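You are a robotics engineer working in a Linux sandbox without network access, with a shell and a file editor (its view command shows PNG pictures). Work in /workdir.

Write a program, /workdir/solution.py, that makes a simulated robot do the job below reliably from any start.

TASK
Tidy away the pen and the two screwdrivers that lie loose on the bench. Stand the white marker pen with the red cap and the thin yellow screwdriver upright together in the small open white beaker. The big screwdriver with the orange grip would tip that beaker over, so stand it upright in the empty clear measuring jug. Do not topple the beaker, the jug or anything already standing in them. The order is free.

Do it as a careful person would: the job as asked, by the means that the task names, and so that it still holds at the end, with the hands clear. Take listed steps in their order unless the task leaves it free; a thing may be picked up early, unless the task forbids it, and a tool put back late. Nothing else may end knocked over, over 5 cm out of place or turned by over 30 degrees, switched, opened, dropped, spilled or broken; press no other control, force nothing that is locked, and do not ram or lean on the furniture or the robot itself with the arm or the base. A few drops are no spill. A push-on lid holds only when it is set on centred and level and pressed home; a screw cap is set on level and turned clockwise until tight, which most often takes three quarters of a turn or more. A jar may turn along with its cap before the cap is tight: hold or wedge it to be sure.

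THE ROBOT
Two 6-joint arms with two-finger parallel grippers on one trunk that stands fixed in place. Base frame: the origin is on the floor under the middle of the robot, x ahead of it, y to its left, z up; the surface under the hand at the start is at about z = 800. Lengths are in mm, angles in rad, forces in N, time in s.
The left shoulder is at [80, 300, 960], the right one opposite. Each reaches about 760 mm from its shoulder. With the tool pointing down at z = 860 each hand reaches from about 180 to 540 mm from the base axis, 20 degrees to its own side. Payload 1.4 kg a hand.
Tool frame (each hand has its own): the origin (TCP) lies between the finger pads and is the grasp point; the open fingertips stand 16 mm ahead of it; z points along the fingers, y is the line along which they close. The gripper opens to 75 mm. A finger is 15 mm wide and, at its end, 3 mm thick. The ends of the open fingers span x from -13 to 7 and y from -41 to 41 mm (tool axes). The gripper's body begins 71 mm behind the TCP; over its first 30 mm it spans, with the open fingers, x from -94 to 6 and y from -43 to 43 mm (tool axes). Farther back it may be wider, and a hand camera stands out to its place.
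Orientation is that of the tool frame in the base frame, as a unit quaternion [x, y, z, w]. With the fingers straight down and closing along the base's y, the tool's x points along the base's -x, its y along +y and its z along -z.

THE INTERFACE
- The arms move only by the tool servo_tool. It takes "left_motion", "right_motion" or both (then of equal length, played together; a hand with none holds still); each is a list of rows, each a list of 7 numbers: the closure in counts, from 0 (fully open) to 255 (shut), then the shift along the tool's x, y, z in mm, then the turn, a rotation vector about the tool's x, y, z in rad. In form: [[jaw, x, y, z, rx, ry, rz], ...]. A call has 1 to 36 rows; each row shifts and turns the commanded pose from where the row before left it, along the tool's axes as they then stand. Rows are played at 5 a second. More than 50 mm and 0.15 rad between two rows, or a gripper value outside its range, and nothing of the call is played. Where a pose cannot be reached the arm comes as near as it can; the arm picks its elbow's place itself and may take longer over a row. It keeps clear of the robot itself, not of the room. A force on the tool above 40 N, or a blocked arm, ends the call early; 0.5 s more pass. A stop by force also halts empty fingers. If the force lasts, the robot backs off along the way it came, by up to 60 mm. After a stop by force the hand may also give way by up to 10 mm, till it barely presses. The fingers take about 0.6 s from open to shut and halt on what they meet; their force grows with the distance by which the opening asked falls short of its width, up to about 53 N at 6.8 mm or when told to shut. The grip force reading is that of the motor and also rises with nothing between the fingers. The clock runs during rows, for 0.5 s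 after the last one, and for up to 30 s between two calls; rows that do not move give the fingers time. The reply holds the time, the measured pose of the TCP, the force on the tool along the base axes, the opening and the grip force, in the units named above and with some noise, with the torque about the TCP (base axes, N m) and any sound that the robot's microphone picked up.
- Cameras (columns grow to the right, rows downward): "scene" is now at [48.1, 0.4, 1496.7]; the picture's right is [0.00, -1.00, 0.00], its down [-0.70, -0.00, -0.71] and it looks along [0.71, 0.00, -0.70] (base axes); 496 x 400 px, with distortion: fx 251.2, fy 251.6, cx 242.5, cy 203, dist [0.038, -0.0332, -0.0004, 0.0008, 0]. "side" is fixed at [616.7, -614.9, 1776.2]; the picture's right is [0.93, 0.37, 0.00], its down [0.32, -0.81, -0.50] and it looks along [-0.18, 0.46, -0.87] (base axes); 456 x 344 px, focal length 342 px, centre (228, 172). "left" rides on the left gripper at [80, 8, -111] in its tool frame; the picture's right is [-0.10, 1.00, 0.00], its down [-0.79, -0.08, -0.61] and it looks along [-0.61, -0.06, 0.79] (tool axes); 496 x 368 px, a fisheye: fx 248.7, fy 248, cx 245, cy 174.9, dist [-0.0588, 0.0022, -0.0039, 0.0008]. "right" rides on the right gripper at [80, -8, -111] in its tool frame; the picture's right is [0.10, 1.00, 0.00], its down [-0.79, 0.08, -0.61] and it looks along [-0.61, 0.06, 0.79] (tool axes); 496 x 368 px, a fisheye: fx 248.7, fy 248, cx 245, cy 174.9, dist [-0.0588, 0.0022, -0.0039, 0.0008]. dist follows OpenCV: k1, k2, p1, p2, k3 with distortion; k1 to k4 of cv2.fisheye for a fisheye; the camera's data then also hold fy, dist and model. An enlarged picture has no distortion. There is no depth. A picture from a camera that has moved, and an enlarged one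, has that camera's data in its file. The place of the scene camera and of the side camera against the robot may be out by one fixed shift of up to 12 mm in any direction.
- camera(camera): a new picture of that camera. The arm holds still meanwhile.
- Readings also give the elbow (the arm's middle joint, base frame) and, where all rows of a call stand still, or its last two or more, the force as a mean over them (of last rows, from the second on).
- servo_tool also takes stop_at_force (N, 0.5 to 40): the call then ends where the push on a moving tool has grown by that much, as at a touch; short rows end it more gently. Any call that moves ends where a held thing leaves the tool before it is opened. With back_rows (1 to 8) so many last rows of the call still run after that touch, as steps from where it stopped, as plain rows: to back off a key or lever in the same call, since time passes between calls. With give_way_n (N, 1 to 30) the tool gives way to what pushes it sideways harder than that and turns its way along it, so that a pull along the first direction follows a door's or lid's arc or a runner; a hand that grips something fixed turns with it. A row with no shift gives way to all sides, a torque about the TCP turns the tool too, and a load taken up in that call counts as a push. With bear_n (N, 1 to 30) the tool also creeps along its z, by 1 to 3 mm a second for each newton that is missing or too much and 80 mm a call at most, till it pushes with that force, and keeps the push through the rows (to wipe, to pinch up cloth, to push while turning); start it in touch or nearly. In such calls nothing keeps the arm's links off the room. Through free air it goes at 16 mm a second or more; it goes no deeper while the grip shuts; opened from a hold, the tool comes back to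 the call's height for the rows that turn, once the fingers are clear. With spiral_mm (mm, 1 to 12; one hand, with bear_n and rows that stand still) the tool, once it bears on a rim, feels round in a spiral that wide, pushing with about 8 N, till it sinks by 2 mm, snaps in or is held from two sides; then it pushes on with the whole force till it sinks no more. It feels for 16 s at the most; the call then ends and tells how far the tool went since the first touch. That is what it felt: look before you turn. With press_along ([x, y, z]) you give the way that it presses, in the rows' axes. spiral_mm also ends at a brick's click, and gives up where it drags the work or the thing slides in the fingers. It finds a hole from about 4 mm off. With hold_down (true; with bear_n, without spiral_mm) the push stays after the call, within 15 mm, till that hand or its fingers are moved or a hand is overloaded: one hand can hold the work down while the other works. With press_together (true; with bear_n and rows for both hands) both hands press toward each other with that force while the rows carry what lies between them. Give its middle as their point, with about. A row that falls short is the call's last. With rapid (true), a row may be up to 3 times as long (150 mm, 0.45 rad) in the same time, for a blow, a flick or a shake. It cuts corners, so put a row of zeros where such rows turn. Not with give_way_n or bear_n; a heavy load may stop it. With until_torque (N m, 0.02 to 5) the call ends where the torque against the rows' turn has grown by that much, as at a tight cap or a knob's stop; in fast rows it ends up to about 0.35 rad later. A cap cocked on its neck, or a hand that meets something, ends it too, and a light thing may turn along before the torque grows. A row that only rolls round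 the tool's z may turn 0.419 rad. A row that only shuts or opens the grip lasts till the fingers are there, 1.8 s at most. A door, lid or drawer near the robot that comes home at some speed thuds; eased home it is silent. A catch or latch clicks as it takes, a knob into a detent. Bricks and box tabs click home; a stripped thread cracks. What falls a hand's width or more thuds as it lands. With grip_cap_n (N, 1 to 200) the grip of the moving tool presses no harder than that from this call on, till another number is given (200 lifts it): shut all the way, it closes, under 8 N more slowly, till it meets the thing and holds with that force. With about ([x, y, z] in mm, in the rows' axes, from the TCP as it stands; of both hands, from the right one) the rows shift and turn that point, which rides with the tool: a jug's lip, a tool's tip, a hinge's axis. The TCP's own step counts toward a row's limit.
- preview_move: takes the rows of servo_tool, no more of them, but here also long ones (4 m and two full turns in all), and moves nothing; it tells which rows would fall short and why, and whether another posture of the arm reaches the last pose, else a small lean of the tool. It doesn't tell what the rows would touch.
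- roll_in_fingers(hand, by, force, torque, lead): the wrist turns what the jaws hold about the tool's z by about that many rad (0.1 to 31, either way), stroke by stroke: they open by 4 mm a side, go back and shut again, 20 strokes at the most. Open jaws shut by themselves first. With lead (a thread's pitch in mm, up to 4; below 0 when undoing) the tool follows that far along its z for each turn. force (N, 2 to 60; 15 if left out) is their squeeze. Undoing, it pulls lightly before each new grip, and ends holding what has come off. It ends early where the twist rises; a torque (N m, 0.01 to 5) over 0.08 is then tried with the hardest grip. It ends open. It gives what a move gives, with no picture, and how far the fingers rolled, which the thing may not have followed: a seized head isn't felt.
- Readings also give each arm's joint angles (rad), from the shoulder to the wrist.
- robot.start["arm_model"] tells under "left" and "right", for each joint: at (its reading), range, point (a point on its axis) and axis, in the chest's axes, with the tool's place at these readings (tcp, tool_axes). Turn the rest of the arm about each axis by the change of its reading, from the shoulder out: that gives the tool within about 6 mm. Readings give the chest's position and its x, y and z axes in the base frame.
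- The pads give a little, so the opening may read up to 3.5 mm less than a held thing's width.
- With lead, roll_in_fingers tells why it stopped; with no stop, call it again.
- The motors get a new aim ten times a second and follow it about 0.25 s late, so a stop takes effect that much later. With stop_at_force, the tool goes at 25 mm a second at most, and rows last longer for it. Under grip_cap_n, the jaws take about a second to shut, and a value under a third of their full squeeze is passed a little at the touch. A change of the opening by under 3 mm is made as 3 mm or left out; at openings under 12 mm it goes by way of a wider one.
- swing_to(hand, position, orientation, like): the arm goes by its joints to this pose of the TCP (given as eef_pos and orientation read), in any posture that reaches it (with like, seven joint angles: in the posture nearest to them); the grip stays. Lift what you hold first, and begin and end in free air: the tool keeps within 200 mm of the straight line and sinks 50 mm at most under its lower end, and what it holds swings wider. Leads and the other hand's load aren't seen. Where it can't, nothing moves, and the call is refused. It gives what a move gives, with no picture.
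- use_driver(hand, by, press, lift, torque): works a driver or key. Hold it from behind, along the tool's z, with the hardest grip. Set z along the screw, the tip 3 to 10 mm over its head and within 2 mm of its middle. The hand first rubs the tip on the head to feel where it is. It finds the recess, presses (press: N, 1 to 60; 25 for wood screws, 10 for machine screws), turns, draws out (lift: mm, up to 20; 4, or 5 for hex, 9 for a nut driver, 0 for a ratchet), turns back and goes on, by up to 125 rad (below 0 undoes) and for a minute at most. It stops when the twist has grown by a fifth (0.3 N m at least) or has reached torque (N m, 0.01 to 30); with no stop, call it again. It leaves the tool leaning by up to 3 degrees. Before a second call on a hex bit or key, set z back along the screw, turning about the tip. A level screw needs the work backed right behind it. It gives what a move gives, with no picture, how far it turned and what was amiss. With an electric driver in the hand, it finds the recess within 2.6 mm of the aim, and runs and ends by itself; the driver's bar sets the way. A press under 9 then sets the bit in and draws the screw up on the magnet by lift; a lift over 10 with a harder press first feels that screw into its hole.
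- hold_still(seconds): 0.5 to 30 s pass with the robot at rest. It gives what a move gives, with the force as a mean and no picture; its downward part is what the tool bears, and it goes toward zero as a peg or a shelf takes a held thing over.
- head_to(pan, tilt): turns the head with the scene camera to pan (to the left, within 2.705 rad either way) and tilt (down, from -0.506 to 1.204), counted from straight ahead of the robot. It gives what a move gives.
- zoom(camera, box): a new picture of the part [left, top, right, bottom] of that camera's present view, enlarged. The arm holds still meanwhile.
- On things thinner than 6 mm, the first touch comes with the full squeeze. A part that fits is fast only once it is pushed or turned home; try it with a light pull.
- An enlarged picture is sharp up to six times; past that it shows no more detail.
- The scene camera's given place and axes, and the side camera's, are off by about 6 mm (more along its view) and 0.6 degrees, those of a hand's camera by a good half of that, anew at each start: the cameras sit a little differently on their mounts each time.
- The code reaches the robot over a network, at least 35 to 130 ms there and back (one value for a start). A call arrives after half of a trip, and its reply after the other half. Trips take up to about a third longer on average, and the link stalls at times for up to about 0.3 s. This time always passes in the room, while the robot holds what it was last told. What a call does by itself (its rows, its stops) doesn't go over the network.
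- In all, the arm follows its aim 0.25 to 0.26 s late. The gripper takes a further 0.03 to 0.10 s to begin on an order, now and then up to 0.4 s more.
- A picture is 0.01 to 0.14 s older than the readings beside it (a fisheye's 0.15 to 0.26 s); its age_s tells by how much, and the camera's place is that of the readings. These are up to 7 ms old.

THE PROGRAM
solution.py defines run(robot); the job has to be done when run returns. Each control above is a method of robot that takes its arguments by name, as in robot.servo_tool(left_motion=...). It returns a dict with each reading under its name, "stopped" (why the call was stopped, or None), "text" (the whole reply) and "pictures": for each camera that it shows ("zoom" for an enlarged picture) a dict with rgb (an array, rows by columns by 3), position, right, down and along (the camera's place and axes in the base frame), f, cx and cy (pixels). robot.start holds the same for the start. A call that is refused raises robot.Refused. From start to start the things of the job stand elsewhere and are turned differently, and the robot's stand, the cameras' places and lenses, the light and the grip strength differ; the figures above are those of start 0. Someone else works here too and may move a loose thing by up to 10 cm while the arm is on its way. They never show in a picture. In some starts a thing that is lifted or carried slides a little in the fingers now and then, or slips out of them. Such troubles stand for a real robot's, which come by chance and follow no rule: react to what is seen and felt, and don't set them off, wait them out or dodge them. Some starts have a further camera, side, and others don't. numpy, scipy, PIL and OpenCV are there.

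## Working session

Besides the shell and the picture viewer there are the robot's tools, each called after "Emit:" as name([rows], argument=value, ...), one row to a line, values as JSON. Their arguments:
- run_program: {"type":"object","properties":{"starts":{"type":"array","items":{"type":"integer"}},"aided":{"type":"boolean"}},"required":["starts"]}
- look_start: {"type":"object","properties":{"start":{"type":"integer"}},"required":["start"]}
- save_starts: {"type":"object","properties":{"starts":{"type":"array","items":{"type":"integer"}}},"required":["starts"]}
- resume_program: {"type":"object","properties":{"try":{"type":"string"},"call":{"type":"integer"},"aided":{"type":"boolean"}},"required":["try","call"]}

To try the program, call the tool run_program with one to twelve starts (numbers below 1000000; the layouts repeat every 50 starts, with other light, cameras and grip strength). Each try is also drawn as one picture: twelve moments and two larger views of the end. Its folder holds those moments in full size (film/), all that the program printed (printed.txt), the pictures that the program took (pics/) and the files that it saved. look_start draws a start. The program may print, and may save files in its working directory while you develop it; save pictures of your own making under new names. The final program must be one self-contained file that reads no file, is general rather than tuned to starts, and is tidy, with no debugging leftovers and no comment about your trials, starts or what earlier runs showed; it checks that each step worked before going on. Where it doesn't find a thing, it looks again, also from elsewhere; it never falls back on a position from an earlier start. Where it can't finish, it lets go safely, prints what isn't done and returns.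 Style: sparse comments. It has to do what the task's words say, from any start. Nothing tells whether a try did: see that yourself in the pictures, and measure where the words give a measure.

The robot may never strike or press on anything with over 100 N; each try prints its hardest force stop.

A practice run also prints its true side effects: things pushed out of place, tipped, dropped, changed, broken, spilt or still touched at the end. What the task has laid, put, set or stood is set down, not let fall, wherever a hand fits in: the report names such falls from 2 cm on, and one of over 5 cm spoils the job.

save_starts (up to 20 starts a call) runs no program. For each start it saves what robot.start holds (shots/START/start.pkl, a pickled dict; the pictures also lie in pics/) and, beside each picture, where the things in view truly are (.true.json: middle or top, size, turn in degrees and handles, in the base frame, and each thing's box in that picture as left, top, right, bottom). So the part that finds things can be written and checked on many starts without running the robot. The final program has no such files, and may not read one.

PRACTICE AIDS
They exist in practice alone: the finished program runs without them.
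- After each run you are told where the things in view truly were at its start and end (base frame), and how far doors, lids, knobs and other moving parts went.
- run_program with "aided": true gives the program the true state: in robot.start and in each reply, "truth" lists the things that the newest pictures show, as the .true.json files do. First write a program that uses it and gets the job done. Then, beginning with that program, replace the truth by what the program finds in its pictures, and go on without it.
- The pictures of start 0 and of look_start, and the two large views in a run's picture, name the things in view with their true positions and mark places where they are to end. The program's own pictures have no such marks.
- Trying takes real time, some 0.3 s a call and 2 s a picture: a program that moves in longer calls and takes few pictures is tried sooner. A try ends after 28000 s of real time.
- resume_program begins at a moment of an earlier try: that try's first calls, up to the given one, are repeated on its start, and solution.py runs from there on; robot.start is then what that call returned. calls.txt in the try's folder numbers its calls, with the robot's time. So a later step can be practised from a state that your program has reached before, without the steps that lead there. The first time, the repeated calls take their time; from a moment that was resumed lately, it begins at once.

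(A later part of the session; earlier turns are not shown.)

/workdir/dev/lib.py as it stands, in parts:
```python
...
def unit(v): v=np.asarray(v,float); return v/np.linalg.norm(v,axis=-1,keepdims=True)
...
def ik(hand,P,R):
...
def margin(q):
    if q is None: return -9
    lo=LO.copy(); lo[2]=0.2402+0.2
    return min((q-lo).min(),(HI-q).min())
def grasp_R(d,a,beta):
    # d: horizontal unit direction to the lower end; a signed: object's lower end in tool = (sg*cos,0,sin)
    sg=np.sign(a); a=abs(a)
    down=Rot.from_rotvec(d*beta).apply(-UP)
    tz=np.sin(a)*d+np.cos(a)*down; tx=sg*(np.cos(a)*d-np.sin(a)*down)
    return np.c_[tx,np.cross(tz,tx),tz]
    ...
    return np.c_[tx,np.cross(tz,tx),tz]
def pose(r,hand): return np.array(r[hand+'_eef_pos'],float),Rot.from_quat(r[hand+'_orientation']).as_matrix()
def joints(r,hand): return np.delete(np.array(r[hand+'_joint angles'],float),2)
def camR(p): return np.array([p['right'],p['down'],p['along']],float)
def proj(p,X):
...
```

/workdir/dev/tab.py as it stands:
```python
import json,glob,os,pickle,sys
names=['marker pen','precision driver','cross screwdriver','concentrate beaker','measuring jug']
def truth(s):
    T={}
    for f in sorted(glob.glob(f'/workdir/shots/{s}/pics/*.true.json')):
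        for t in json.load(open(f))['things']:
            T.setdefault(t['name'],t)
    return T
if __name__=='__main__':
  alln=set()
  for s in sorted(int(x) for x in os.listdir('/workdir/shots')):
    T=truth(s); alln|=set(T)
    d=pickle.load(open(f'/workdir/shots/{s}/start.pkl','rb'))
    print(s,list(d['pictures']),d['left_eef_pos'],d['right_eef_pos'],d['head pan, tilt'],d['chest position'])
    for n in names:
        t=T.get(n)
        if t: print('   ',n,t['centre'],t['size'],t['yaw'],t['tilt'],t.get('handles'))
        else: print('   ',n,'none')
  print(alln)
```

```bash
cd /workdir; cat > dev/exp2.py <<'E'
def run(robot):
    log=[]
    def go(h,P,R):
        r=robot.swing_to(hand=h,position=list(P),orientation=list(Rot.from_matrix(R).as_quat()))
        r=robot.hold_still(seconds=0.5)
        P2,R2=pose(r,h); print('go',np.round(P2-P,1),np.round(np.degrees(Rot.from_matrix(R2@R.T).as_rotvec()),1),r[h+'_force'],r['stopped']); return r
    a=-1.1
    go('right',[60+280*np.cos(a),-300+280*np.sin(a),1020],(Rot.from_rotvec([0,0,a])*Rot.from_quat([0,1,0,0])).as_matrix())
    robot.head_to(pan=0.0,tilt=0.9)
    sc=robot.camera(camera='scene')['pictures']['scene']
    P=np.array([400,100,1080.])
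    view=unit(P-sc['position'])
    for k,(tz,ty) in enumerate((([0,-1,0],view),([0,-1,0],np.cross([0,-1,0],view)))):
        tz=unit(tz); ty=unit(ty-(ty@tz)*tz)
        for sg in (1,-1):
            R=np.c_[np.cross(sg*ty,tz),sg*ty,tz]
            print(k,sg,ik('left',P,R),margin(ik('left',P,R)))
            if margin(ik('left',P,R))>0.02:
                r=go('left',P,R)
                u,v=proj(sc,P-R[:,2]*90)
                log.append(robot.zoom(camera='scene',box=[int(u-90),int(v-72),int(u+90),int(v+72)]))
                robot.servo_tool(left_motion=[[220,0,0,0,0,0,0]])
                log.append(robot.zoom(camera='scene',box=[int(u-90),int(v-72),int(u+90),int(v+72)]))
                robot.servo_tool(left_motion=[[0,0,0,0,0,0,0]])
    # touch test
    R=grasp_R(np.array([-1.,0,0]),0.01,0)
    go('left',[430,330,860],R)
    for k in range(14):
        r=robot.servo_tool(left_motion=[[120,0,0,5,0,0,0]]); print(k,r['left_eef_pos'],r['left_force'],r['left_width'],r['stopped'])
    r=robot.servo_tool(left_motion=[[120,0,0,-20,0,0,0]]*2); print(r['left_eef_pos'],r['left_force'],r['stopped'])
    for f in (3,5,8):
        r=robot.servo_tool(left_motion=[[120,0,0,4,0,0,0]]*12,stop_at_force=f); print(f,r['time'],r['left_eef_pos'],r['left_force'],r['stopped'])
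        r=robot.servo_tool(left_motion=[[120,0,0,0,0,0,0]]); print('  ',r['left_eef_pos'],r['left_force'],r['stopped'])
        r=robot.servo_tool(left_motion=[[120,0,0,-15,0,0,0]]*2); print('  ',r['left_eef_pos'],r['left_force'],r['stopped'])
    r=robot.servo_tool(left_motion=[[120,0,0,5,0,0,0]]*4); print('  ',r['left_eef_pos'],r['left_force'],r['stopped'])
    r=robot.servo_tool(left_motion=[[120,0,0,0,0,0,0]]*10,bear_n=3); print('bear',r['time'],r['left_eef_pos'],r['left_force'],r['stopped']); print([l for l in r['text'].split('\n') if not l.startswith(('left_','right_','chest'))])
    r=robot.servo_tool(left_motion=[[120,0,0,-15,0,0,0]]*2); print('  ',r['left_eef_pos'],r['left_force'],r['stopped'])
    pickle.dump(log,open('log.pkl','wb'))
E
cat dev/lib.py dev/exp2.py > solution.py
```

```text
(no output)
```

Emit:
run_program(starts=[0], aided=true)

```text
start 0: the program ran to its end; ended at 44 s after 45 calls; force stops 0; side effects: none; picture: runs/004_start0/film.png
truly, at the start (base frame, mm): marker pen middle [589.0, 260.0, 809.0], turned -103.0 degrees; concentrate beaker middle [645.0, 91.0, 834.0], turned -92.0 degrees; precision driver middle [536.0, 125.0, 805.0], turned -159.0 degrees; cross screwdriver middle [509.0, -405.0, 815.0], turned 81.0 degrees; measuring jug middle [528.0, -94.0, 872.0], turned 78.0 degrees; meter probe middle [672.0, -338.0, 805.0], turned -90.0 degrees; probe lead middle [672.0, -195.0, 815.0]; meter probe middle [702.0, -338.0, 805.0], turned -90.0 degrees; servo motor middle [695.0, 385.0, 813.0], turned -55.0 degrees; multimeter dial middle [727.0, -200.0, 839.0], turned to 0.0 degrees (shut 0.0, open 120.0); probe lead middle [743.0, -299.0, 809.0]; vice screw middle [720.0, 451.0, 822.0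], turned to 0.0 degrees (shut 0.0, open 1800.0); lithium cell middle [730.0, -430.0, 812.0], turned -90.0 degrees; multimeter middle [739.0, -200.0, 820.0], turned -90.0 degrees; lithium cell middle [730.0, -464.0, 812.0], turned -90.0 degrees; cell tray middle [730.0, -465.0, 805.0], turned -90.0 degrees
truly, at the end (base frame, mm): marker pen middle [589.0, 260.0, 809.0], turned -103.0 degrees; concentrate beaker middle [645.0, 91.0, 834.0], turned -92.0 degrees; precision driver middle [536.0, 125.0, 805.0], turned -159.0 degrees; cross screwdriver middle [509.0, -405.0, 815.0], turned 81.0 degrees; measuring jug middle [528.0, -94.0, 872.0], turned 78.0 degrees; servo motor middle [695.0, 385.0, 813.0], turned -55.0 degrees; vice screw middle [720.0, 451.0, 822.0], turned to 0.0 degrees (shut 0.0, open 1800.0); vice jaw middle [720.0, 493.0, 826.0], slid to 0.0 (shut 0.0, open 30.0); relay middle [765.0, 385.0, 809.0], turned -80.0 degrees; board vice middle [720.0, 520.0, 820.0], turned -90.0 degrees; left robot wheel middle [803.0, 256.0, 822.0], turned to -0.0 degrees (shut 0.0, open 360.0); touch sensor middle [757.0, 92.0, 808.0], turned -79.0 degrees; pasted circuit board middle [830.0, 405.0, 805.0], turned -96.0 degrees; microcontroller board middle [789.0, 98.0, 814.0], turned -79.0 degrees; robot power switch middle [859.0, 277.0, 828.0], slid to -0.0 (shut 0.0, open 8.0); spacer pot middle [825.0, 525.0, 825.0], turned -90.0 degrees
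truly, parts that move: multimeter dial turns from 0 (shut) to 120 (open) degrees: 0 at the start, 0 to 0 on the way, 0 at the end; vice screw turns from 0 (shut) to 1800 (open) degrees: 0 at the start, 0 to 0 on the way, 0 at the end; vice jaw slides from 0 (shut) to 30 (open) mm: 0 at the start, 0 to 0 on the way, 0 at the end; left robot wheel turns from 0 (shut) to 360 (open) degrees: -0 at the start, -0 to -0 on the way, -0 at the end; robot power switch slides from 0 (shut) to 8 (open) mm: -0 at the start, -0 to -0 on the way, -0 at the end
go [-0.3 -1.2 -4.5] [ 0.3  0.6 -0.1] [1.3, -0.5, -0.7] None
0 1 [ 0.09011688  0.20300066  2.0565558  -0.68876013  0.09011688  0.8462063 ] 0.055116880272753396
go [ 3.3  0.4 -0.9] [-0.1 -0.1  0.2] [3.2, 0.1, -0.7] None
0 -1 [ 0.10931514  0.11356116  2.44465734 -0.98742216  0.10931514 -2.29538635] -0.23638635154413556
1 1 [ 0.10799564 -0.02971757  2.29598378 -0.69546988  0.10799564 -0.72459002] 0.0729956379886467
go [ 2.   0.5 -0.8] [-0.   0.4 -0.3] [4.1, 0.1, -1.0] None
1 -1 [ 0.09103491  0.32509455  2.18891973 -0.94321795  0.09103491  2.41700263] -0.3580026288405542
go [-0.5  0.1  2.9] [-0.  -0.3 -0.2] [-4.6, -0.7, 0.4] None
0 [431.4, 330.1, 859.5] [4.5, 0.6, 1.4] 40.0 None
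1 [431.6, 329.9, 855.7] [1.0, -0.8, 2.3] 40.0 None
2 [431.4, 329.8, 850.1] [-0.2, -0.2, 1.9] 40.0 None
3 [431.4, 329.9, 846.0] [0.5, 1.1, 1.5] 40.0 None
4 [431.8, 330.1, 841.0] [-0.7, -0.8, 1.8] 40.0 None
5 [431.1, 329.8, 835.3] [-0.2, -0.4, 1.0] 40.0 None
6 [431.5, 329.9, 830.3] [0.4, 0.0, 1.2] 40.0 None
7 [431.6, 330.0, 825.4] [-0.2, -0.2, 1.9] 40.0 None
8 [431.6, 330.1, 820.9] [-2.5, -0.4, 3.0] 40.0 None
9 [431.6, 330.0, 816.0] [-1.2, -0.6, 1.8] 40.0 None
10 [431.8, 330.2, 815.9] [5.7, 0.3, 4.8] 40.0 None
11 [431.8, 330.2, 815.5] [-0.4, 0.2, 6.3] 40.0 None
12 [431.7, 330.4, 815.1] [0.5, -0.2, 9.1] 40.0 None
13 [431.7, 330.8, 814.8] [1.6, -0.8, 11.9] 40.0 None
[426.5, 329.8, 822.3] [-2.2, -0.3, -2.0] None
3 29.4 [431.2, 329.6, 819.4] [-0.1, -0.5, 0.1] stopped in row 5 (left hand): the force on the tool changed by as much as was asked; the commanded pose now lies on the row's line, as far along as the tool got
   [431.1, 330.0, 819.3] [-2.5, -0.3, 0.0] None
   [427.9, 330.1, 842.9] [0.1, 0.1, -2.8] None
5 32.1 [430.0, 330.1, 842.2] [2.8, -0.5, 0.7] stopped in row 2 (left hand): the force on the tool changed by as much as was asked; the commanded pose now lies on the row's line, as far along as the tool got
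   [430.9, 330.3, 842.2] [4.2, 0.7, 0.8] None
   [427.9, 329.9, 866.6] [-0.2, 0.8, -1.9] None
8 36.8 [431.5, 330.5, 830.8] [0.3, 0.4, 0.7] None
   [431.5, 330.5, 830.8] [0.0, 0.1, 1.3] None
   [425.1, 330.0, 848.8] [0.4, 0.2, -2.6] None
   [432.5, 330.7, 841.5] [-0.3, -0.9, 2.3] None
bear 42.5 [432.2, 330.7, 815.4] [1.5, -0.7, 5.9] None
['time: 42.5', "left joints allow a turn about the tool's z of: [1.92, -2.094]", 'head pan, tilt: [0.0, 0.901]']
   [425.0, 330.3, 827.7] [-1.0, 0.1, -2.6] None
```

```bash
cd /workdir; cat > dev/v2.py <<'E'
import sys; sys.path.insert(0,'/workdir/dev')
from lib import *
log=pickle.load(open('/workdir/runs/004_start0/log.pkl','rb'))
ims=[]
for r in log:
    p=r['pictures']['zoom']; im=cv2.resize(np.ascontiguousarray((255*(p['rgb']/255.)**0.6).astype(np.uint8)[...,::-1]),None,fx=1.6,fy=1.6,interpolation=cv2.INTER_CUBIC)
    print([k for k in r if k!='text'][:30])
    ims.append(im)
cv2.imwrite('/workdir/dev/m1.png',np.vstack([np.hstack(ims[:2]),np.hstack(ims[2:])]))
E
python3 dev/v2.py
```

```text
['stopped', '2.75 times; it has an f, cx and cy of its own', 'truth', 'pictures']
['stopped', '2.75 times; it has an f, cx and cy of its own', 'truth', 'pictures']
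['stopped', '2.75 times; it has an f, cx and cy of its own', 'truth', 'pictures']
['stopped', '2.75 times; it has an f, cx and cy of its own', 'truth', 'pictures']
```

View /workdir/dev/m1.png

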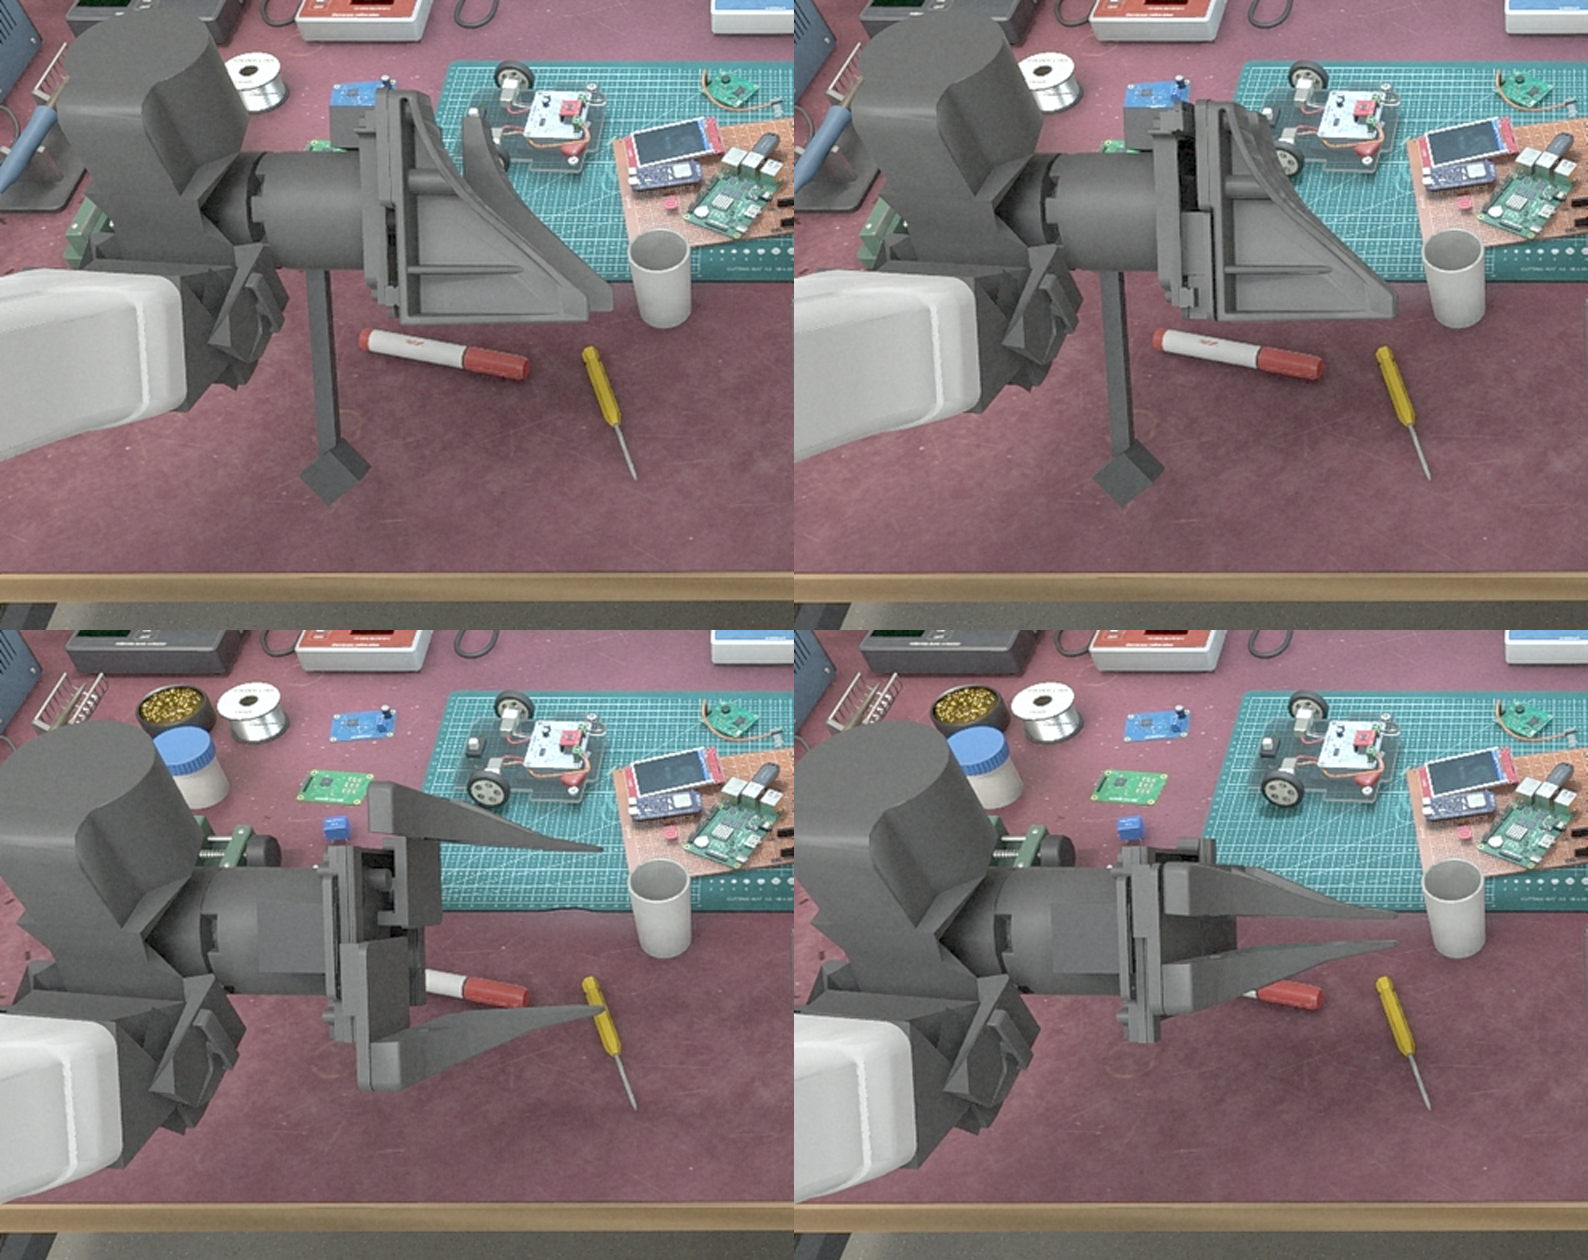

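```bash
cd /workdir; cat > dev/p1_geom.py <<'E'
"""Stand a marker pen and a thin screwdriver in a beaker, and a big screwdriver in a jug."""
from dataclasses import dataclass, replace

import cv2
import numpy as np
from scipy import ndimage
from scipy.spatial.transform import Rotation

BENCH = 800.0
UP = np.array([0.0, 0.0, 1.0])
SIDE = {"left": 1.0, "right": -1.0}
OTHER = {"left": "right", "right": "left"}
rad = np.radians


class Setback(Exception):
    """A step did not work out; the job may be taken up again after a fresh look."""


def unit(v):
    v = np.asarray(v, float)
    return v / np.linalg.norm(v, axis=-1, keepdims=True)


def level(angle):
    angle = np.asarray(angle, float)
    return np.stack([np.cos(angle), np.sin(angle), np.zeros_like(angle)], -1)


def turn(rotvec):
    return Rotation.from_rotvec(rotvec).as_matrix()


def turn_between(a, b):
    """The least rotation that takes direction a to direction b."""
    normal = np.cross(a, b)
    size = np.linalg.norm(normal)
    return turn(normal / max(size, 1e-9) * np.arctan2(size, a @ b))


def segment_distance(points, a, b):
    t = np.clip((points - a) @ (b - a) / ((b - a) @ (b - a)), 0, 1)
    return np.linalg.norm(points - a - t[..., None] * (b - a), axis=-1)


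# ---------------------------------------------------------------- the things

@dataclass(frozen=True)
class Shape:
    """A long thing as coloured sections (from, to, radius, colour), measured from its tip."""
    name: str
    sections: tuple
    grip: float
    goes_in: str
    either_end: bool = False

    @property
    def length(self):
        return self.sections[-1][1]

    @property
    def radius(self):
        return max(s[2] for s in self.sections)

    def radius_at(self, s):
        ends = [part[1] for part in self.sections[:-1]]
        return np.array([part[2] for part in self.sections])[np.searchsorted(ends, s)]

    def reversed(self):
        n = self.length
        return replace(self, sections=tuple((n - b, n - a, r, c) for a, b, r, c in self.sections[::-1]))


PEN = Shape("marker pen", ((0, 8, 7.5, "red"), (8, 83, 8.3, "white"), (83, 135, 9.2, "red")),
            108, "beaker", either_end=True)
THIN = Shape("thin screwdriver", ((0, 52, 1.7, "steel"), (52, 129, 5.3, "yellow")), 106, "beaker")
BIG = Shape("big screwdriver", ((0, 100, 3, "steel"), (100, 128, 12.5, "orange"),
                                (128, 188, 15.5, "black"), (188, 204, 14, "orange")), 176, "jug")


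@dataclass
class Rod:
    shape: Shape
    tip: np.ndarray
    axis: np.ndarray  # from the tip toward the other end

    def at(self, s):
        return self.tip + np.multiply.outer(s, self.axis)

    def moved(self, P, R):
        return Rod(self.shape, P + R @ self.tip, R @ self.axis)

    def relative_to(self, P, R):
        return Rod(self.shape, R.T @ (self.tip - P), R.T @ self.axis)

    def reversed(self):
        return Rod(self.shape.reversed(), self.at(self.shape.length), -self.axis)

    def balls(self):
        s = np.linspace(2, self.shape.length - 2, 18)
        return self.at(s), self.shape.radius_at(s)

    def distance(self, points):
        return np.min([segment_distance(points, self.at(a), self.at(b)) - r
                       for a, b, r, _ in self.shape.sections], axis=0)


@dataclass
class Vessel:
    name: str
    height: float
    foot_radius: float
    rim_radius: float
    floor: float
    wall: float
    foot: np.ndarray = None
    handle: np.ndarray = None  # level direction of the handle; the spout is opposite

    @property
    def rim(self):
        return self.foot + self.height * UP

    def radius_at(self, z):
        return np.interp(z - BENCH, [0, self.height], [self.foot_radius, self.rim_radius])

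    def room(self, points):
        """Distance of points from the inner wall; unlimited above the rim."""
        free = self.radius_at(points[:, 2]) - self.wall - np.hypot(*(points - self.foot)[:, :2].T)
        return free + np.maximum(points[:, 2] - self.rim[2], 0) * 2

    def distance(self, points):
        out = np.hypot(*(points - self.foot)[:, :2].T) - self.radius_at(points[:, 2])
        over = points[:, 2] - self.rim[2]
        d = np.hypot(np.maximum(out, 0), np.maximum(over, 0)) + np.minimum(np.maximum(out, over), 0)
        if self.handle is not None:
            knee = self.rim + 94 * self.handle - 18 * UP
            for a, b in ((knee - 40 * self.handle, knee), (knee, knee - 95 * UP),
                         (self.rim - 8 * UP, self.rim - 8 * UP - 66 * self.handle)):
                d = np.minimum(d, segment_distance(points, a, b) - 9)
        return d


BEAKER = Vessel("beaker", 68, 22, 24, floor=5, wall=2)
JUG = Vessel("jug", 145, 50, 60, floor=5, wall=2)


# ---------------------------------------------------------------- the arm

BASE = np.array([60.0, 300.0, 960.0])  # of the left arm; the right one is its mirror image
SHOULDER, UPPER_ARM, FOREARM, ELBOW_BEND, WRIST_LINK = 20.0, 264.0, 252.3, 0.2402, 73.9
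WRIST_TO_TCP = np.array([44.0, 0.0, 166.3])
JOINT_MIN = np.array([-2.58, -1.53, 0.40, -1.535, 0.035, -2.059])
JOINT_MAX = np.array([3.01, 2.05, 3.05, 1.535, 3.106, 2.059])
PARKED = np.array([-1.1, 0.22, 1.43, 1.35, np.pi / 2, 0.0])
FULL_OPENING = 75.0


def mirror(hand):
    return np.diag([1.0, SIDE[hand], 1.0])


def forward(hand, q):
    """Tool position and axes for these joint angles, and balls that cover the arm's links."""
    out, across = level(-q[0]), level(np.pi / 2 - q[0])

    def pitched(angle):
        return np.sin(angle) * out + np.cos(angle) * UP

    elbow = BASE + SHOULDER * out + UPPER_ARM * pitched(q[1])
    knuckle = elbow + FOREARM * pitched(q[1] + q[2] - ELBOW_BEND)
    link, hinge = pitched(q[1:4].sum()), pitched(q[1:4].sum() - np.pi / 2)
    wrist = knuckle + WRIST_LINK * link
    z = np.sin(q[4]) * link - np.cos(q[4]) * across
    x = np.sin(q[5]) * np.cross(z, hinge) - np.cos(q[5]) * hinge
    R, M = np.c_[x, np.cross(z, x), z], mirror(hand)
    links = np.array([wrist + 45 * hinge, knuckle + 25 * hinge, knuckle]
                     + [knuckle + t * (elbow - knuckle) for t in (0.25, 0.5, 0.75, 1)])
    return M @ (wrist + R @ WRIST_TO_TCP), M @ R @ M, links @ M


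def inverse(hand, P, R):
    """Joint angles (elbow up) for a tool pose, or None beyond the arm's length."""
    M = mirror(hand)
    R = M @ R @ M
    wrist = M @ P - R @ WRIST_TO_TCP - BASE
    heading = np.arctan2(wrist[1], wrist[0])
    out, across = level(heading), level(heading + np.pi / 2)
    x, z = R[:, 0], R[:, 2]
    pitch = np.arctan2(z @ out, z[2]) % (2 * np.pi)
    r = wrist @ out - SHOULDER - WRIST_LINK * np.sin(pitch)
    h = wrist[2] - WRIST_LINK * np.cos(pitch)
    cosine = (r * r + h * h - UPPER_ARM ** 2 - FOREARM ** 2) / (2 * UPPER_ARM * FOREARM)
    if abs(cosine) > 1:
        return None
    bend = np.arccos(cosine)
    lift = np.arctan2(r, h) - np.arctan2(FOREARM * np.sin(bend), UPPER_ARM + FOREARM * cosine)
    hinge = np.sin(pitch) * UP - np.cos(pitch) * out
    return np.array([-heading, lift, bend + ELBOW_BEND, pitch - lift - bend - ELBOW_BEND,
                     np.arccos(np.clip(-z @ across, -1, 1)), np.arctan2(x @ np.cross(z, hinge), -x @ hinge)])


def joint_margin(q):
    return -1.0 if q is None else min((q - JOINT_MIN).min(), (JOINT_MAX - q).min())


def hand_balls(hand, opening):
    """Balls in the tool frame that cover the gripper, wider far from the TCP, where the pose is less sure."""
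    outline = [(6, 16), (6, 2), (6, -15), (6, -35), (6, -55), (6, -71), (-7, 16), (-14, 8), (-22, 0), (-31, -9),
               (-41, -19), (-58, -37), (-73, -47), (-88, -57), (-98, -71), (-8, -5), (-20, -30), (-45, -60)]
    balls = [(x, side * (opening / 2 + 1.5 + thick * (16 - z)), z, 1.5)
             for x, z in outline for side in (-1, 1) for thick in (0.07, 0.36)]
    balls += [(x, y, -88, 17) for x in (-86, -60, -34, -8) for y in (-34, 0, 34)]
    balls += [(-44, 0, -130, 32), (-44, 0, -166, 38), (83, 8 * SIDE[hand], -118, 18)]
    balls += [(x, 4 * SIDE[hand], -120, 9) for x in (10, 30, 50)]
    balls = np.array(balls)
    reach = np.linalg.norm(balls[:, :3], axis=1)
    return balls[:, :3], balls[:, 3] + np.clip(0.07 * (reach - 20), 0, 10)


def arm_balls(hand, q, opening):
    P, R, links = forward(hand, q)
    centres, radii = hand_balls(hand, opening)
    return np.vstack([P + centres @ R.T, links]), np.r_[radii, np.full(len(links), 48.0)]


def tool_axes(to_tip, ahead, slant):
    """Tool axes for holding a rod: the fingers point 'ahead', slanted toward its tip, the camera on the tip's side."""
    ahead = unit(ahead - (ahead @ to_tip) * to_tip)
    z = np.sin(slant) * to_tip + np.cos(slant) * ahead
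    x = np.cos(slant) * to_tip - np.sin(slant) * ahead
    return np.c_[x, np.cross(z, x), z]


class Arm:
    """Moves one hand, and keeps track of the pose it was last told."""

    def __init__(self, robot, hand):
        self.robot, self.hand = robot, hand
        self.take_reading(robot.start)
        self.aim = self.P, self.R
        self.opening = self.width

    def take_reading(self, reply):
        self.P = np.array(reply[self.hand + "_eef_pos"], float)
        self.R = Rotation.from_quat(reply[self.hand + "_orientation"]).as_matrix()
        self.q = np.delete(np.array(reply[self.hand + "_joint angles"], float), 2)
        self.width = float(reply[self.hand + "_width"])

    def balls(self):
        return arm_balls(self.hand, self.q, self.width)

    def follow(self, poses):
        closure = float(np.clip(255 * (1 - self.opening / FULL_OPENING), 0, 255))
        for first in range(0, len(poses), 36):
            rows = []
            for P, R in poses[first:first + 36]:
                P0, R0 = self.aim
                rows.append([closure, *map(float, R0.T @ (P - P0)),
                             *map(float, Rotation.from_matrix(R0.T @ R).as_rotvec())])
                self.aim = P, R
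            reply = self.robot.servo_tool(**{self.hand + "_motion": rows})
            self.take_reading(reply)
            if reply["stopped"] or "out of reach" in reply["text"]:
                self.aim = self.P, self.R
                raise Setback(f"the {self.hand} arm was held up: {reply['stopped'] or 'out of reach'}")

    def glide(self, pose_at, step):
        """Follows pose_at(0..1) with a soft start and end, in rows of at most about 'step' mm."""
        probe = [pose_at(t) for t in np.linspace(0, 1, 13)]
        longest = max(max(np.linalg.norm(b[0] - a[0]), 330 * Rotation.from_matrix(a[1].T @ b[1]).magnitude())
                      for a, b in zip(probe, probe[1:]))
        n = int(np.ceil(12 * longest * np.pi / 2 / step)) or 1
        self.follow([pose_at((1 - np.cos(np.pi * k / n)) / 2) for k in range(1, n + 1)])

    def straight(self, P, R=None, step=25):
        P0, R0 = self.aim
        spin = np.zeros(3) if R is None else Rotation.from_matrix(R @ R0.T).as_rotvec()
        self.glide(lambda t: (P0 + t * (P - P0), turn(t * spin) @ R0), step)

    def shift(self, by, step=25):
        self.straight(self.aim[0] + by, step=step)

    def swing(self, q, step=40):
        q0 = inverse(self.hand, *self.aim)
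        if q0 is None:
            self.straight(*forward(self.hand, self.q)[:2])
            q0 = self.q
        self.glide(lambda t: forward(self.hand, q0 + t * (q - q0))[:2], step)

    def settle(self, P, within=1.2, axes=(1, 1, 1)):
        """The joints are soft and sticky: aims off until the reading is at P."""
        for _ in range(6):
            error = (P - self.P) * axes
            if np.linalg.norm(error) < within or np.linalg.norm(self.aim[0] + error - P) > 25:
                break
            self.shift(error)

    def set_opening(self, opening):
        self.opening = float(opening)
        self.follow([self.aim] * 2)
E
cat > dev/p3_plan.py <<'E'


# ---------------------------------------------------------------- planning

@dataclass
class Grasp:
    hand: str
    rod: Rod
    P: np.ndarray  # with the fingertips on the bench
    R: np.ndarray
    slant: float
    cost: float

    @property
    def held(self):
        return self.rod.relative_to(self.P, self.R)


@dataclass
class Placing:
    rod: Rod  # as it stands in the vessel when it is let go
    P: np.ndarray
    R: np.ndarray
    depth: float  # how far it goes along its axis from above the rim
    cost: float


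HOVER = 14  # of a rod's tip over the rim
APPROACH = 50  # of the hand over a lying rod


def shortfall(value, wanted):
    return max(0.0, 1 - value / wanted) ** 2


def grasp_opening(shape):
    return 2 * shape.radius + 30


def release_opening(shape):
    return 2 * shape.radius + 10


def grasp_pose(rod, s, slant, roll):
    """Tool pose for taking a lying rod at s from its tip, with the fingertips on the bench."""
    to_tip = -unit(rod.axis * (1, 1, 0))
    R = tool_axes(to_tip, turn(roll * to_tip) @ -UP, slant)
    tips = np.array([(x, y * (rod.shape.radius + 2), 16) for x in (-6, 6) for y in (-1, 1)])
    height = BENCH - (tips @ R[2]).min()
    centre = rod.at(s)
    return centre + R[:, 2] * (height - centre[2]) / R[2, 2], R


class World:
    """What is known to be where."""

    def __init__(self, arms):
        self.arms = arms
        self.rods = {}
        self.vessels = {}
        self.clutter = None
        self.eye = None

    def gap(self, hand, centres, radii, skip=()):
        """Least distance of these balls from the known things and from the other arm."""
        things = [t for name, t in {**self.rods, **self.vessels}.items() if name not in skip]
        other, other_radii = self.arms[OTHER[hand]].balls()
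        wide = other_radii > 8
        apart = np.linalg.norm(centres[:, None] - other[wide], axis=2) - other_radii[wide] - 15
        return (np.min([apart.min(1)] + [t.distance(centres) for t in things], axis=0) - radii).min()

    def over_clutter(self, centres, radii):
        """How far these balls may reach into the unknown things that stand on the bench."""
        if self.clutter is None:
            return 0.0
        near = self.clutter.distance(centres) < radii + 8
        return np.max(BENCH + 55 - (centres[:, 2] - radii)[near], initial=0.0)

    def hides(self, eye, points, centres, radii):
        """The share of these points that the balls hide from an eye."""
        rays = unit(points - eye)
        along = (centres - eye) @ rays.T
        off = np.sqrt(np.maximum(((centres - eye) ** 2).sum(1)[:, None] - along ** 2, 0))
        before = (along > 0) & (along < np.linalg.norm(points - eye, axis=1))
        return np.mean((before & (off < radii[:, None] + 6)).any(0))

    def stance_cost(self, hand, P, R, opening, skip):
        """Cost of having the hand at a lying rod, and of the way down to it; inf where it can't be."""
        low, high = inverse(hand, P - 6 * UP, R), inverse(hand, P + APPROACH * UP, R)
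        margin = min(joint_margin(low), joint_margin(high))
        if margin < 0.07:
            return np.inf
        centres, radii = arm_balls(hand, low, opening)
        gap = min(self.gap(hand, centres + lift * UP, radii, skip) for lift in (6, 30, APPROACH))
        body = np.linalg.norm(centres - P, axis=1) > 70
        floor = (centres[body, 2] + 6 - radii[body]).min() - BENCH
        if gap < 2 or floor < 6:
            return np.inf
        return (2 * shortfall(margin, 0.25) + 5 * shortfall(gap, 20) + 2 * shortfall(floor, 22)
                + self.over_clutter(centres + 6 * UP, radii) / 15)

    def grasps(self, rod, s, slants, rolls=(0, 6, -6, 12, -12, 18, -18, 25, -25)):
        found = []
        for hand in SIDE:
            for slant in rad(slants):
                for roll in rolls:
                    P, R = grasp_pose(rod, s, slant, rad(roll))
                    cost = self.stance_cost(hand, P, R, grasp_opening(rod.shape), (rod.shape.name,))
                    cost += (roll / (6 + 1.2 * rod.shape.radius)) ** 2
                    if cost < np.inf:
                        found.append(Grasp(hand, rod, P, R, slant, cost))
        return sorted(found, key=lambda g: g.cost)

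    def stands(self, shape):
        """Ways for a rod to stand in its vessel, leaning just short of the rim, with their costs."""
        vessel = self.vessels[shape.goes_in]
        inner = vessel.rim_radius - vessel.wall
        rise = vessel.height - vessel.floor
        reach = inner - shape.radius_at(rise) - 4 - 0.05 * inner
        company = [r for n, r in self.rods.items() if n != shape.name and r.shape.goes_in == vessel.name
                   and vessel.distance(r.tip[None])[0] < 0]
        spots = [np.zeros(3)]
        if company:
            spots += [r * level(a) for r in (7, 12) for a in rad(np.arange(0, 360, 30))]
        found = []
        for way in level(rad(np.arange(0, 360, 30))):
            options = []
            for spot in spots:
                axis = unit(reach * way + rise * UP - spot)
                rod = Rod(shape, vessel.foot + vessel.floor * UP + spot, axis)
                centres, radii = rod.balls()
                free = min([(r.distance(centres) - radii).min() for r in company], default=20.0)
                lean = np.degrees(np.arccos(axis[2]))
                if free > 1:
                    options.append((4 * shortfall(free, 10) + 0.5 * bool(company) * ((lean - 11) / 8) ** 2, rod))
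            if options:
                found.append(min(options, key=lambda o: o[0]))
        return found

    def placing(self, hand, held):
        """The best way to stand a held rod (given in the tool frame) in its vessel, or None."""
        shape = held.shape
        vessel = self.vessels[shape.goes_in]
        own = tool_axes(-held.axis, UP, 0)
        best = None
        for stand_cost, rod in self.stands(shape):
            depth = (vessel.height - vessel.floor + HOVER) / rod.axis[2]
            for heading in rad(np.arange(-120, 121, 12)):
                R = tool_axes(-rod.axis, level(heading), 0) @ own.T
                P = rod.tip - R @ held.tip
                low, high = inverse(hand, P, R), inverse(hand, P + (depth + 15) * rod.axis, R)
                margin = min(joint_margin(low), joint_margin(high))
                if margin < 0.1:
                    continue
                cost = stand_cost + 2 * shortfall(margin, 0.4) + 0.3 * (1 - unit(rod.axis[:2]) @ level(heading)[:2])
                if best and cost > best.cost:
                    continue
                centres, radii = arm_balls(hand, low, release_opening(shape))
                gap = min(self.gap(hand, centres + by, radii, (shape.name,))
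                          for by in (0, depth / 2 * rod.axis, -25 * R[:, 2]))
                floor = (centres[:, 2] - radii).min() - BENCH
                if gap < 2 or floor < 8:
                    continue
                watched = np.vstack([rod.at(depth + np.linspace(0, shape.grip - 30, 8)),
                                     vessel.rim + vessel.rim_radius * level(np.arange(6))])
                cost += (5 * shortfall(gap, 18) + 2 * shortfall(floor, 35) + self.over_clutter(centres, radii) / 15
                         + 6 * self.hides(self.eye, watched, centres + depth * rod.axis, radii))
                if not best or cost < best.cost:
                    best = Placing(rod, P, R, depth, cost)
        return best

    def direct_grasp(self, rod):
        """The best grasp from which the rod can be stood in its vessel, or None; its cost covers both."""
        best = None
        for way in [rod, rod.reversed()] if rod.shape.either_end else [rod]:
            tried = set()
            for grasp in self.grasps(way, way.shape.grip, (5, 12, 19, 26)):
                if (grasp.hand, grasp.slant) in tried or (best and grasp.cost > best.cost):
                    continue
                tried.add((grasp.hand, grasp.slant))
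                placing = self.placing(grasp.hand, grasp.held)
                if placing and (not best or grasp.cost + placing.cost < best.cost):
                    best = replace(grasp, cost=grasp.cost + placing.cost)
        return best

    def route(self, hand, start, goal, opening, held=None):
        """Joint-space waypoints from start to goal that keep the arm and its load clear."""
        skip = (held.shape.name,) if held else ()

        def gap_at(q):
            centres, radii = arm_balls(hand, q, opening)
            if held:
                more, more_radii = held.moved(*forward(hand, q)[:2]).balls()
                centres, radii = np.vstack([centres, more]), np.r_[radii, more_radii]
            return min(self.gap(hand, centres, radii, skip), (centres[:, 2] - radii).min() - BENCH - 10,
                       30 - self.over_clutter(centres, radii) / 2)

        def passable(a, b):
            steps = int(np.abs(b - a).max() / 0.04) + 2
            wanted = np.minimum(np.minimum(gap_at(a) - 3 + 2 * np.arange(steps),
                                           gap_at(b) - 3 + 2 * np.arange(steps)[::-1]), 22)
            return all(gap_at(a + t * (b - a)) >= w for t, w in zip(np.linspace(0, 1, steps), wanted))

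        def raised(q, by):
            return np.clip(q + by * np.array([0, -0.6, -0.4, 0.3, 0, 0]), JOINT_MIN + 0.08, JOINT_MAX - 0.08)

        for by in (0, 0.12, 0.25, 0.4, 0.6, 0.85):
            a, b = raised(start, by), raised(goal, by)
            for via in ([(a + b) / 2], [a], [b], [a, b], [a, np.r_[a[0], b[1:]], b], [a, np.r_[b[0], a[1:]], b]):
                stops = [start, *via, goal] if by else [start, goal]
                if all(passable(p, q) for p, q in zip(stops, stops[1:])):
                    return stops[1:]
                if not by:
                    break
        raise Setback(f"no clear way for the {hand} arm")
E
cat > dev/plan_test.py <<'E'
import sys,time,pickle; sys.path.insert(0,'/workdir/dev')
from tab import truth
exec(open('/workdir/dev/p1_geom.py').read()); exec(open('/workdir/dev/p3_plan.py').read())
NAMES={'marker pen':PEN,'precision driver':THIN,'cross screwdriver':BIG}
class FA:
    def __init__(s,h): s.hand=h; s.b=arm_balls(h,PARKED,75)
    def balls(s): return s.b
def world_from(T):
    w=World({h:FA(h) for h in SIDE}); w.eye=np.array([33,0,1478.])
    for n,sh in NAMES.items():
        t=T[n]; d=level(rad(t['yaw'])); c=np.array(t['centre']); ax=d if sh is PEN else -d
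        w.rods[sh.name]=Rod(sh,c-ax*sh.length/2,ax)
    c=T['concentrate beaker']['centre']; w.vessels['beaker']=replace(BEAKER,foot=np.array([c[0],c[1],800.]))
    t=T['measuring jug']; d=level(rad(t['yaw'])); c=t['centre']; w.vessels['jug']=replace(JUG,foot=np.array([c[0],c[1],800.])-14*d,handle=d)
    return w
if __name__=='__main__':
  for s in range(30):
    w=world_from(truth(s)); out=f'{s:2d}'; t0=time.time()
    for sh in (PEN,THIN,BIG):
        g=w.direct_grasp(w.rods[sh.name])
        if g:
            p=w.placing(g.hand,g.held)
            out+=f' | {g.hand[0]} a={np.degrees(g.slant):2.0f} c={g.cost:4.1f}/{p.cost:4.1f} az={np.degrees(np.arctan2(p.R[1,2],p.R[0,2])):4.0f} lean={np.degrees(np.arccos(p.rod.axis[2])):2.0f}@{np.degrees(np.arctan2(p.rod.axis[1],p.rod.axis[0])):4.0f}'
            w.rods[sh.name]=p.rod
        else:
            out+=' | '+'none'.ljust(40); del w.rods[sh.name]
    print(out,round(time.time()-t0,1),flush=True)
E
python3 dev/plan_test.py
```

```text
 0 | l a= 5 c= 0.3/ 0.1 az= -61 lean= 8@ -30 | none                                     | r a= 5 c= 0.2/ 0.1 az=  51 lean=14@   0 1.5
 1 | l a=19 c= 0.1/ 0.1 az= -74 lean= 8@ -30 | l a=19 c= 3.7/ 3.7 az= -62 lean=11@  58 | none                                     3.0
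 2 | l a= 5 c= 1.1/ 0.5 az= -72 lean= 8@ -60 | none                                     | none                                     0.8
 3 | l a=12 c= 0.6/ 0.1 az= -74 lean= 8@ -30 | none                                     | r a= 5 c= 0.2/ 0.1 az=  51 lean=14@   0 1.6
 4 | l a= 5 c= 1.5/ 0.5 az= -85 lean= 8@ -60 | none                                     | none                                     0.7
 5 | l a=12 c= 0.5/ 0.5 az= -85 lean= 8@ -60 | r a=26 c= 8.1/ 8.1 az=  36 lean= 6@-131 | none                                     4.4
 6 | l a= 5 c= 0.5/ 0.5 az= -72 lean= 8@ -60 | none                                     | r a= 5 c= 0.1/ 0.1 az=  75 lean=14@  30 1.5
 7 | l a=19 c= 0.4/ 0.4 az=-107 lean= 8@-120 | none                                     | none                                     2.6
 8 | l a=19 c= 1.1/ 0.0 az= -86 lean= 8@ -60 | none                                     | none                                     0.5
 9 | l a=26 c= 0.3/ 0.0 az= -60 lean= 8@ -60 | l a= 5 c= 4.2/ 4.2 az= -73 lean= 6@  11 | none                                     1.1
10 | l a=19 c= 0.3/ 0.3 az= -87 lean= 8@   0 | l a=26 c= 4.2/ 4.2 az= -52 lean=11@  58 | none                                     2.9
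11 | l a=12 c= 0.2/ 0.0 az= -61 lean= 8@ -30 | l a=19 c= 3.2/ 3.2 az= -50 lean= 6@  41 | none                                     2.0
12 | l a=12 c= 0.5/ 0.0 az= -85 lean= 8@ -60 | none                                     | r a=12 c= 0.1/ 0.1 az=   0 lean=14@   0 2.4
13 | l a=19 c= 0.0/ 0.0 az= -62 lean= 8@ -30 | l a=19 c= 3.2/ 3.2 az= -50 lean= 6@  41 | r a= 5 c= 0.3/ 0.1 az=  51 lean=14@   0 3.3
14 | l a= 5 c= 0.4/ 0.4 az= -85 lean= 8@ -30 | l a= 5 c= 5.5/ 4.4 az= -48 lean= 6@  41 | r a= 5 c= 0.1/ 0.1 az=  75 lean=14@  30 3.3
15 | l a=26 c= 0.9/ 0.1 az= -75 lean= 8@ -30 | l a= 5 c= 5.0/ 4.3 az= -48 lean= 6@  41 | none                                     1.0
16 | l a=19 c= 0.0/ 0.0 az= -86 lean= 8@ -60 | l a=26 c= 6.6/ 2.8 az= -74 lean= 6@  41 | r a= 5 c= 0.3/ 0.1 az=  75 lean=14@  30 2.8
17 | l a=12 c= 1.3/ 0.2 az= -86 lean= 8@ -30 | l a=19 c= 3.9/ 3.7 az= -62 lean=11@  58 | r a=19 c= 0.1/ 0.1 az=   0 lean=14@   0 3.3
18 | l a= 5 c= 1.1/ 0.9 az= -85 lean= 8@ -30 | l a= 5 c= 6.9/ 5.9 az= -61 lean=11@  28 | r a= 5 c= 0.1/ 0.1 az=  51 lean=14@   0 1.7
19 | none                                     | none                                     | none                                     0.2
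20 | l a=12 c= 0.1/ 0.1 az= -85 lean= 8@ -60 | l a=26 c= 3.2/ 3.1 az= -87 lean= 6@  11 | r a= 5 c= 0.2/ 0.2 az=  63 lean=14@   0 3.6
21 | l a= 5 c= 0.5/ 0.5 az= -72 lean= 8@ -60 | none                                     | none                                     0.5
22 | l a= 5 c= 2.4/ 0.2 az= -85 lean= 8@ -60 | l a=19 c= 3.0/ 3.0 az= -74 lean= 6@  41 | none                                     1.1
23 | l a= 5 c= 4.9/ 0.5 az= -84 lean= 8@ -90 | none                                     | none                                     0.3
24 | r a=19 c= 0.7/ 0.2 az=  99 lean= 8@  30 | l a=26 c= 6.5/ 6.5 az= -60 lean= 6@ 131 | r a= 5 c= 0.2/ 0.2 az=  63 lean=14@   0 1.4
25 | l a=12 c= 0.1/ 0.0 az= -60 lean= 8@ -60 | none                                     | none                                     0.5
26 | l a=19 c= 0.0/ 0.0 az= -62 lean= 8@ -30 | none                                     | r a= 5 c= 0.1/ 0.1 az=  62 lean=14@  30 0.7
27 | l a=12 c= 0.7/ 0.2 az= -62 lean= 8@   0 | r a=19 c= 9.2/ 4.5 az=  62 lean= 6@ -41 | r a= 5 c= 0.8/ 0.2 az=  63 lean=14@   0 1.1
28 | none                                     | l a=19 c= 0.0/ 0.0 az= -60 lean=10@ -60 | r a= 5 c= 0.3/ 0.2 az=  74 lean=14@   0 0.6
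29 | l a=19 c= 0.1/ 0.1 az= -74 lean= 8@ -30 | l a=12 c= 4.2/ 4.2 az= -50 lean=11@  58 | r a= 5 c= 0.6/ 0.5 az=  26 lean=14@   0 1.8
```

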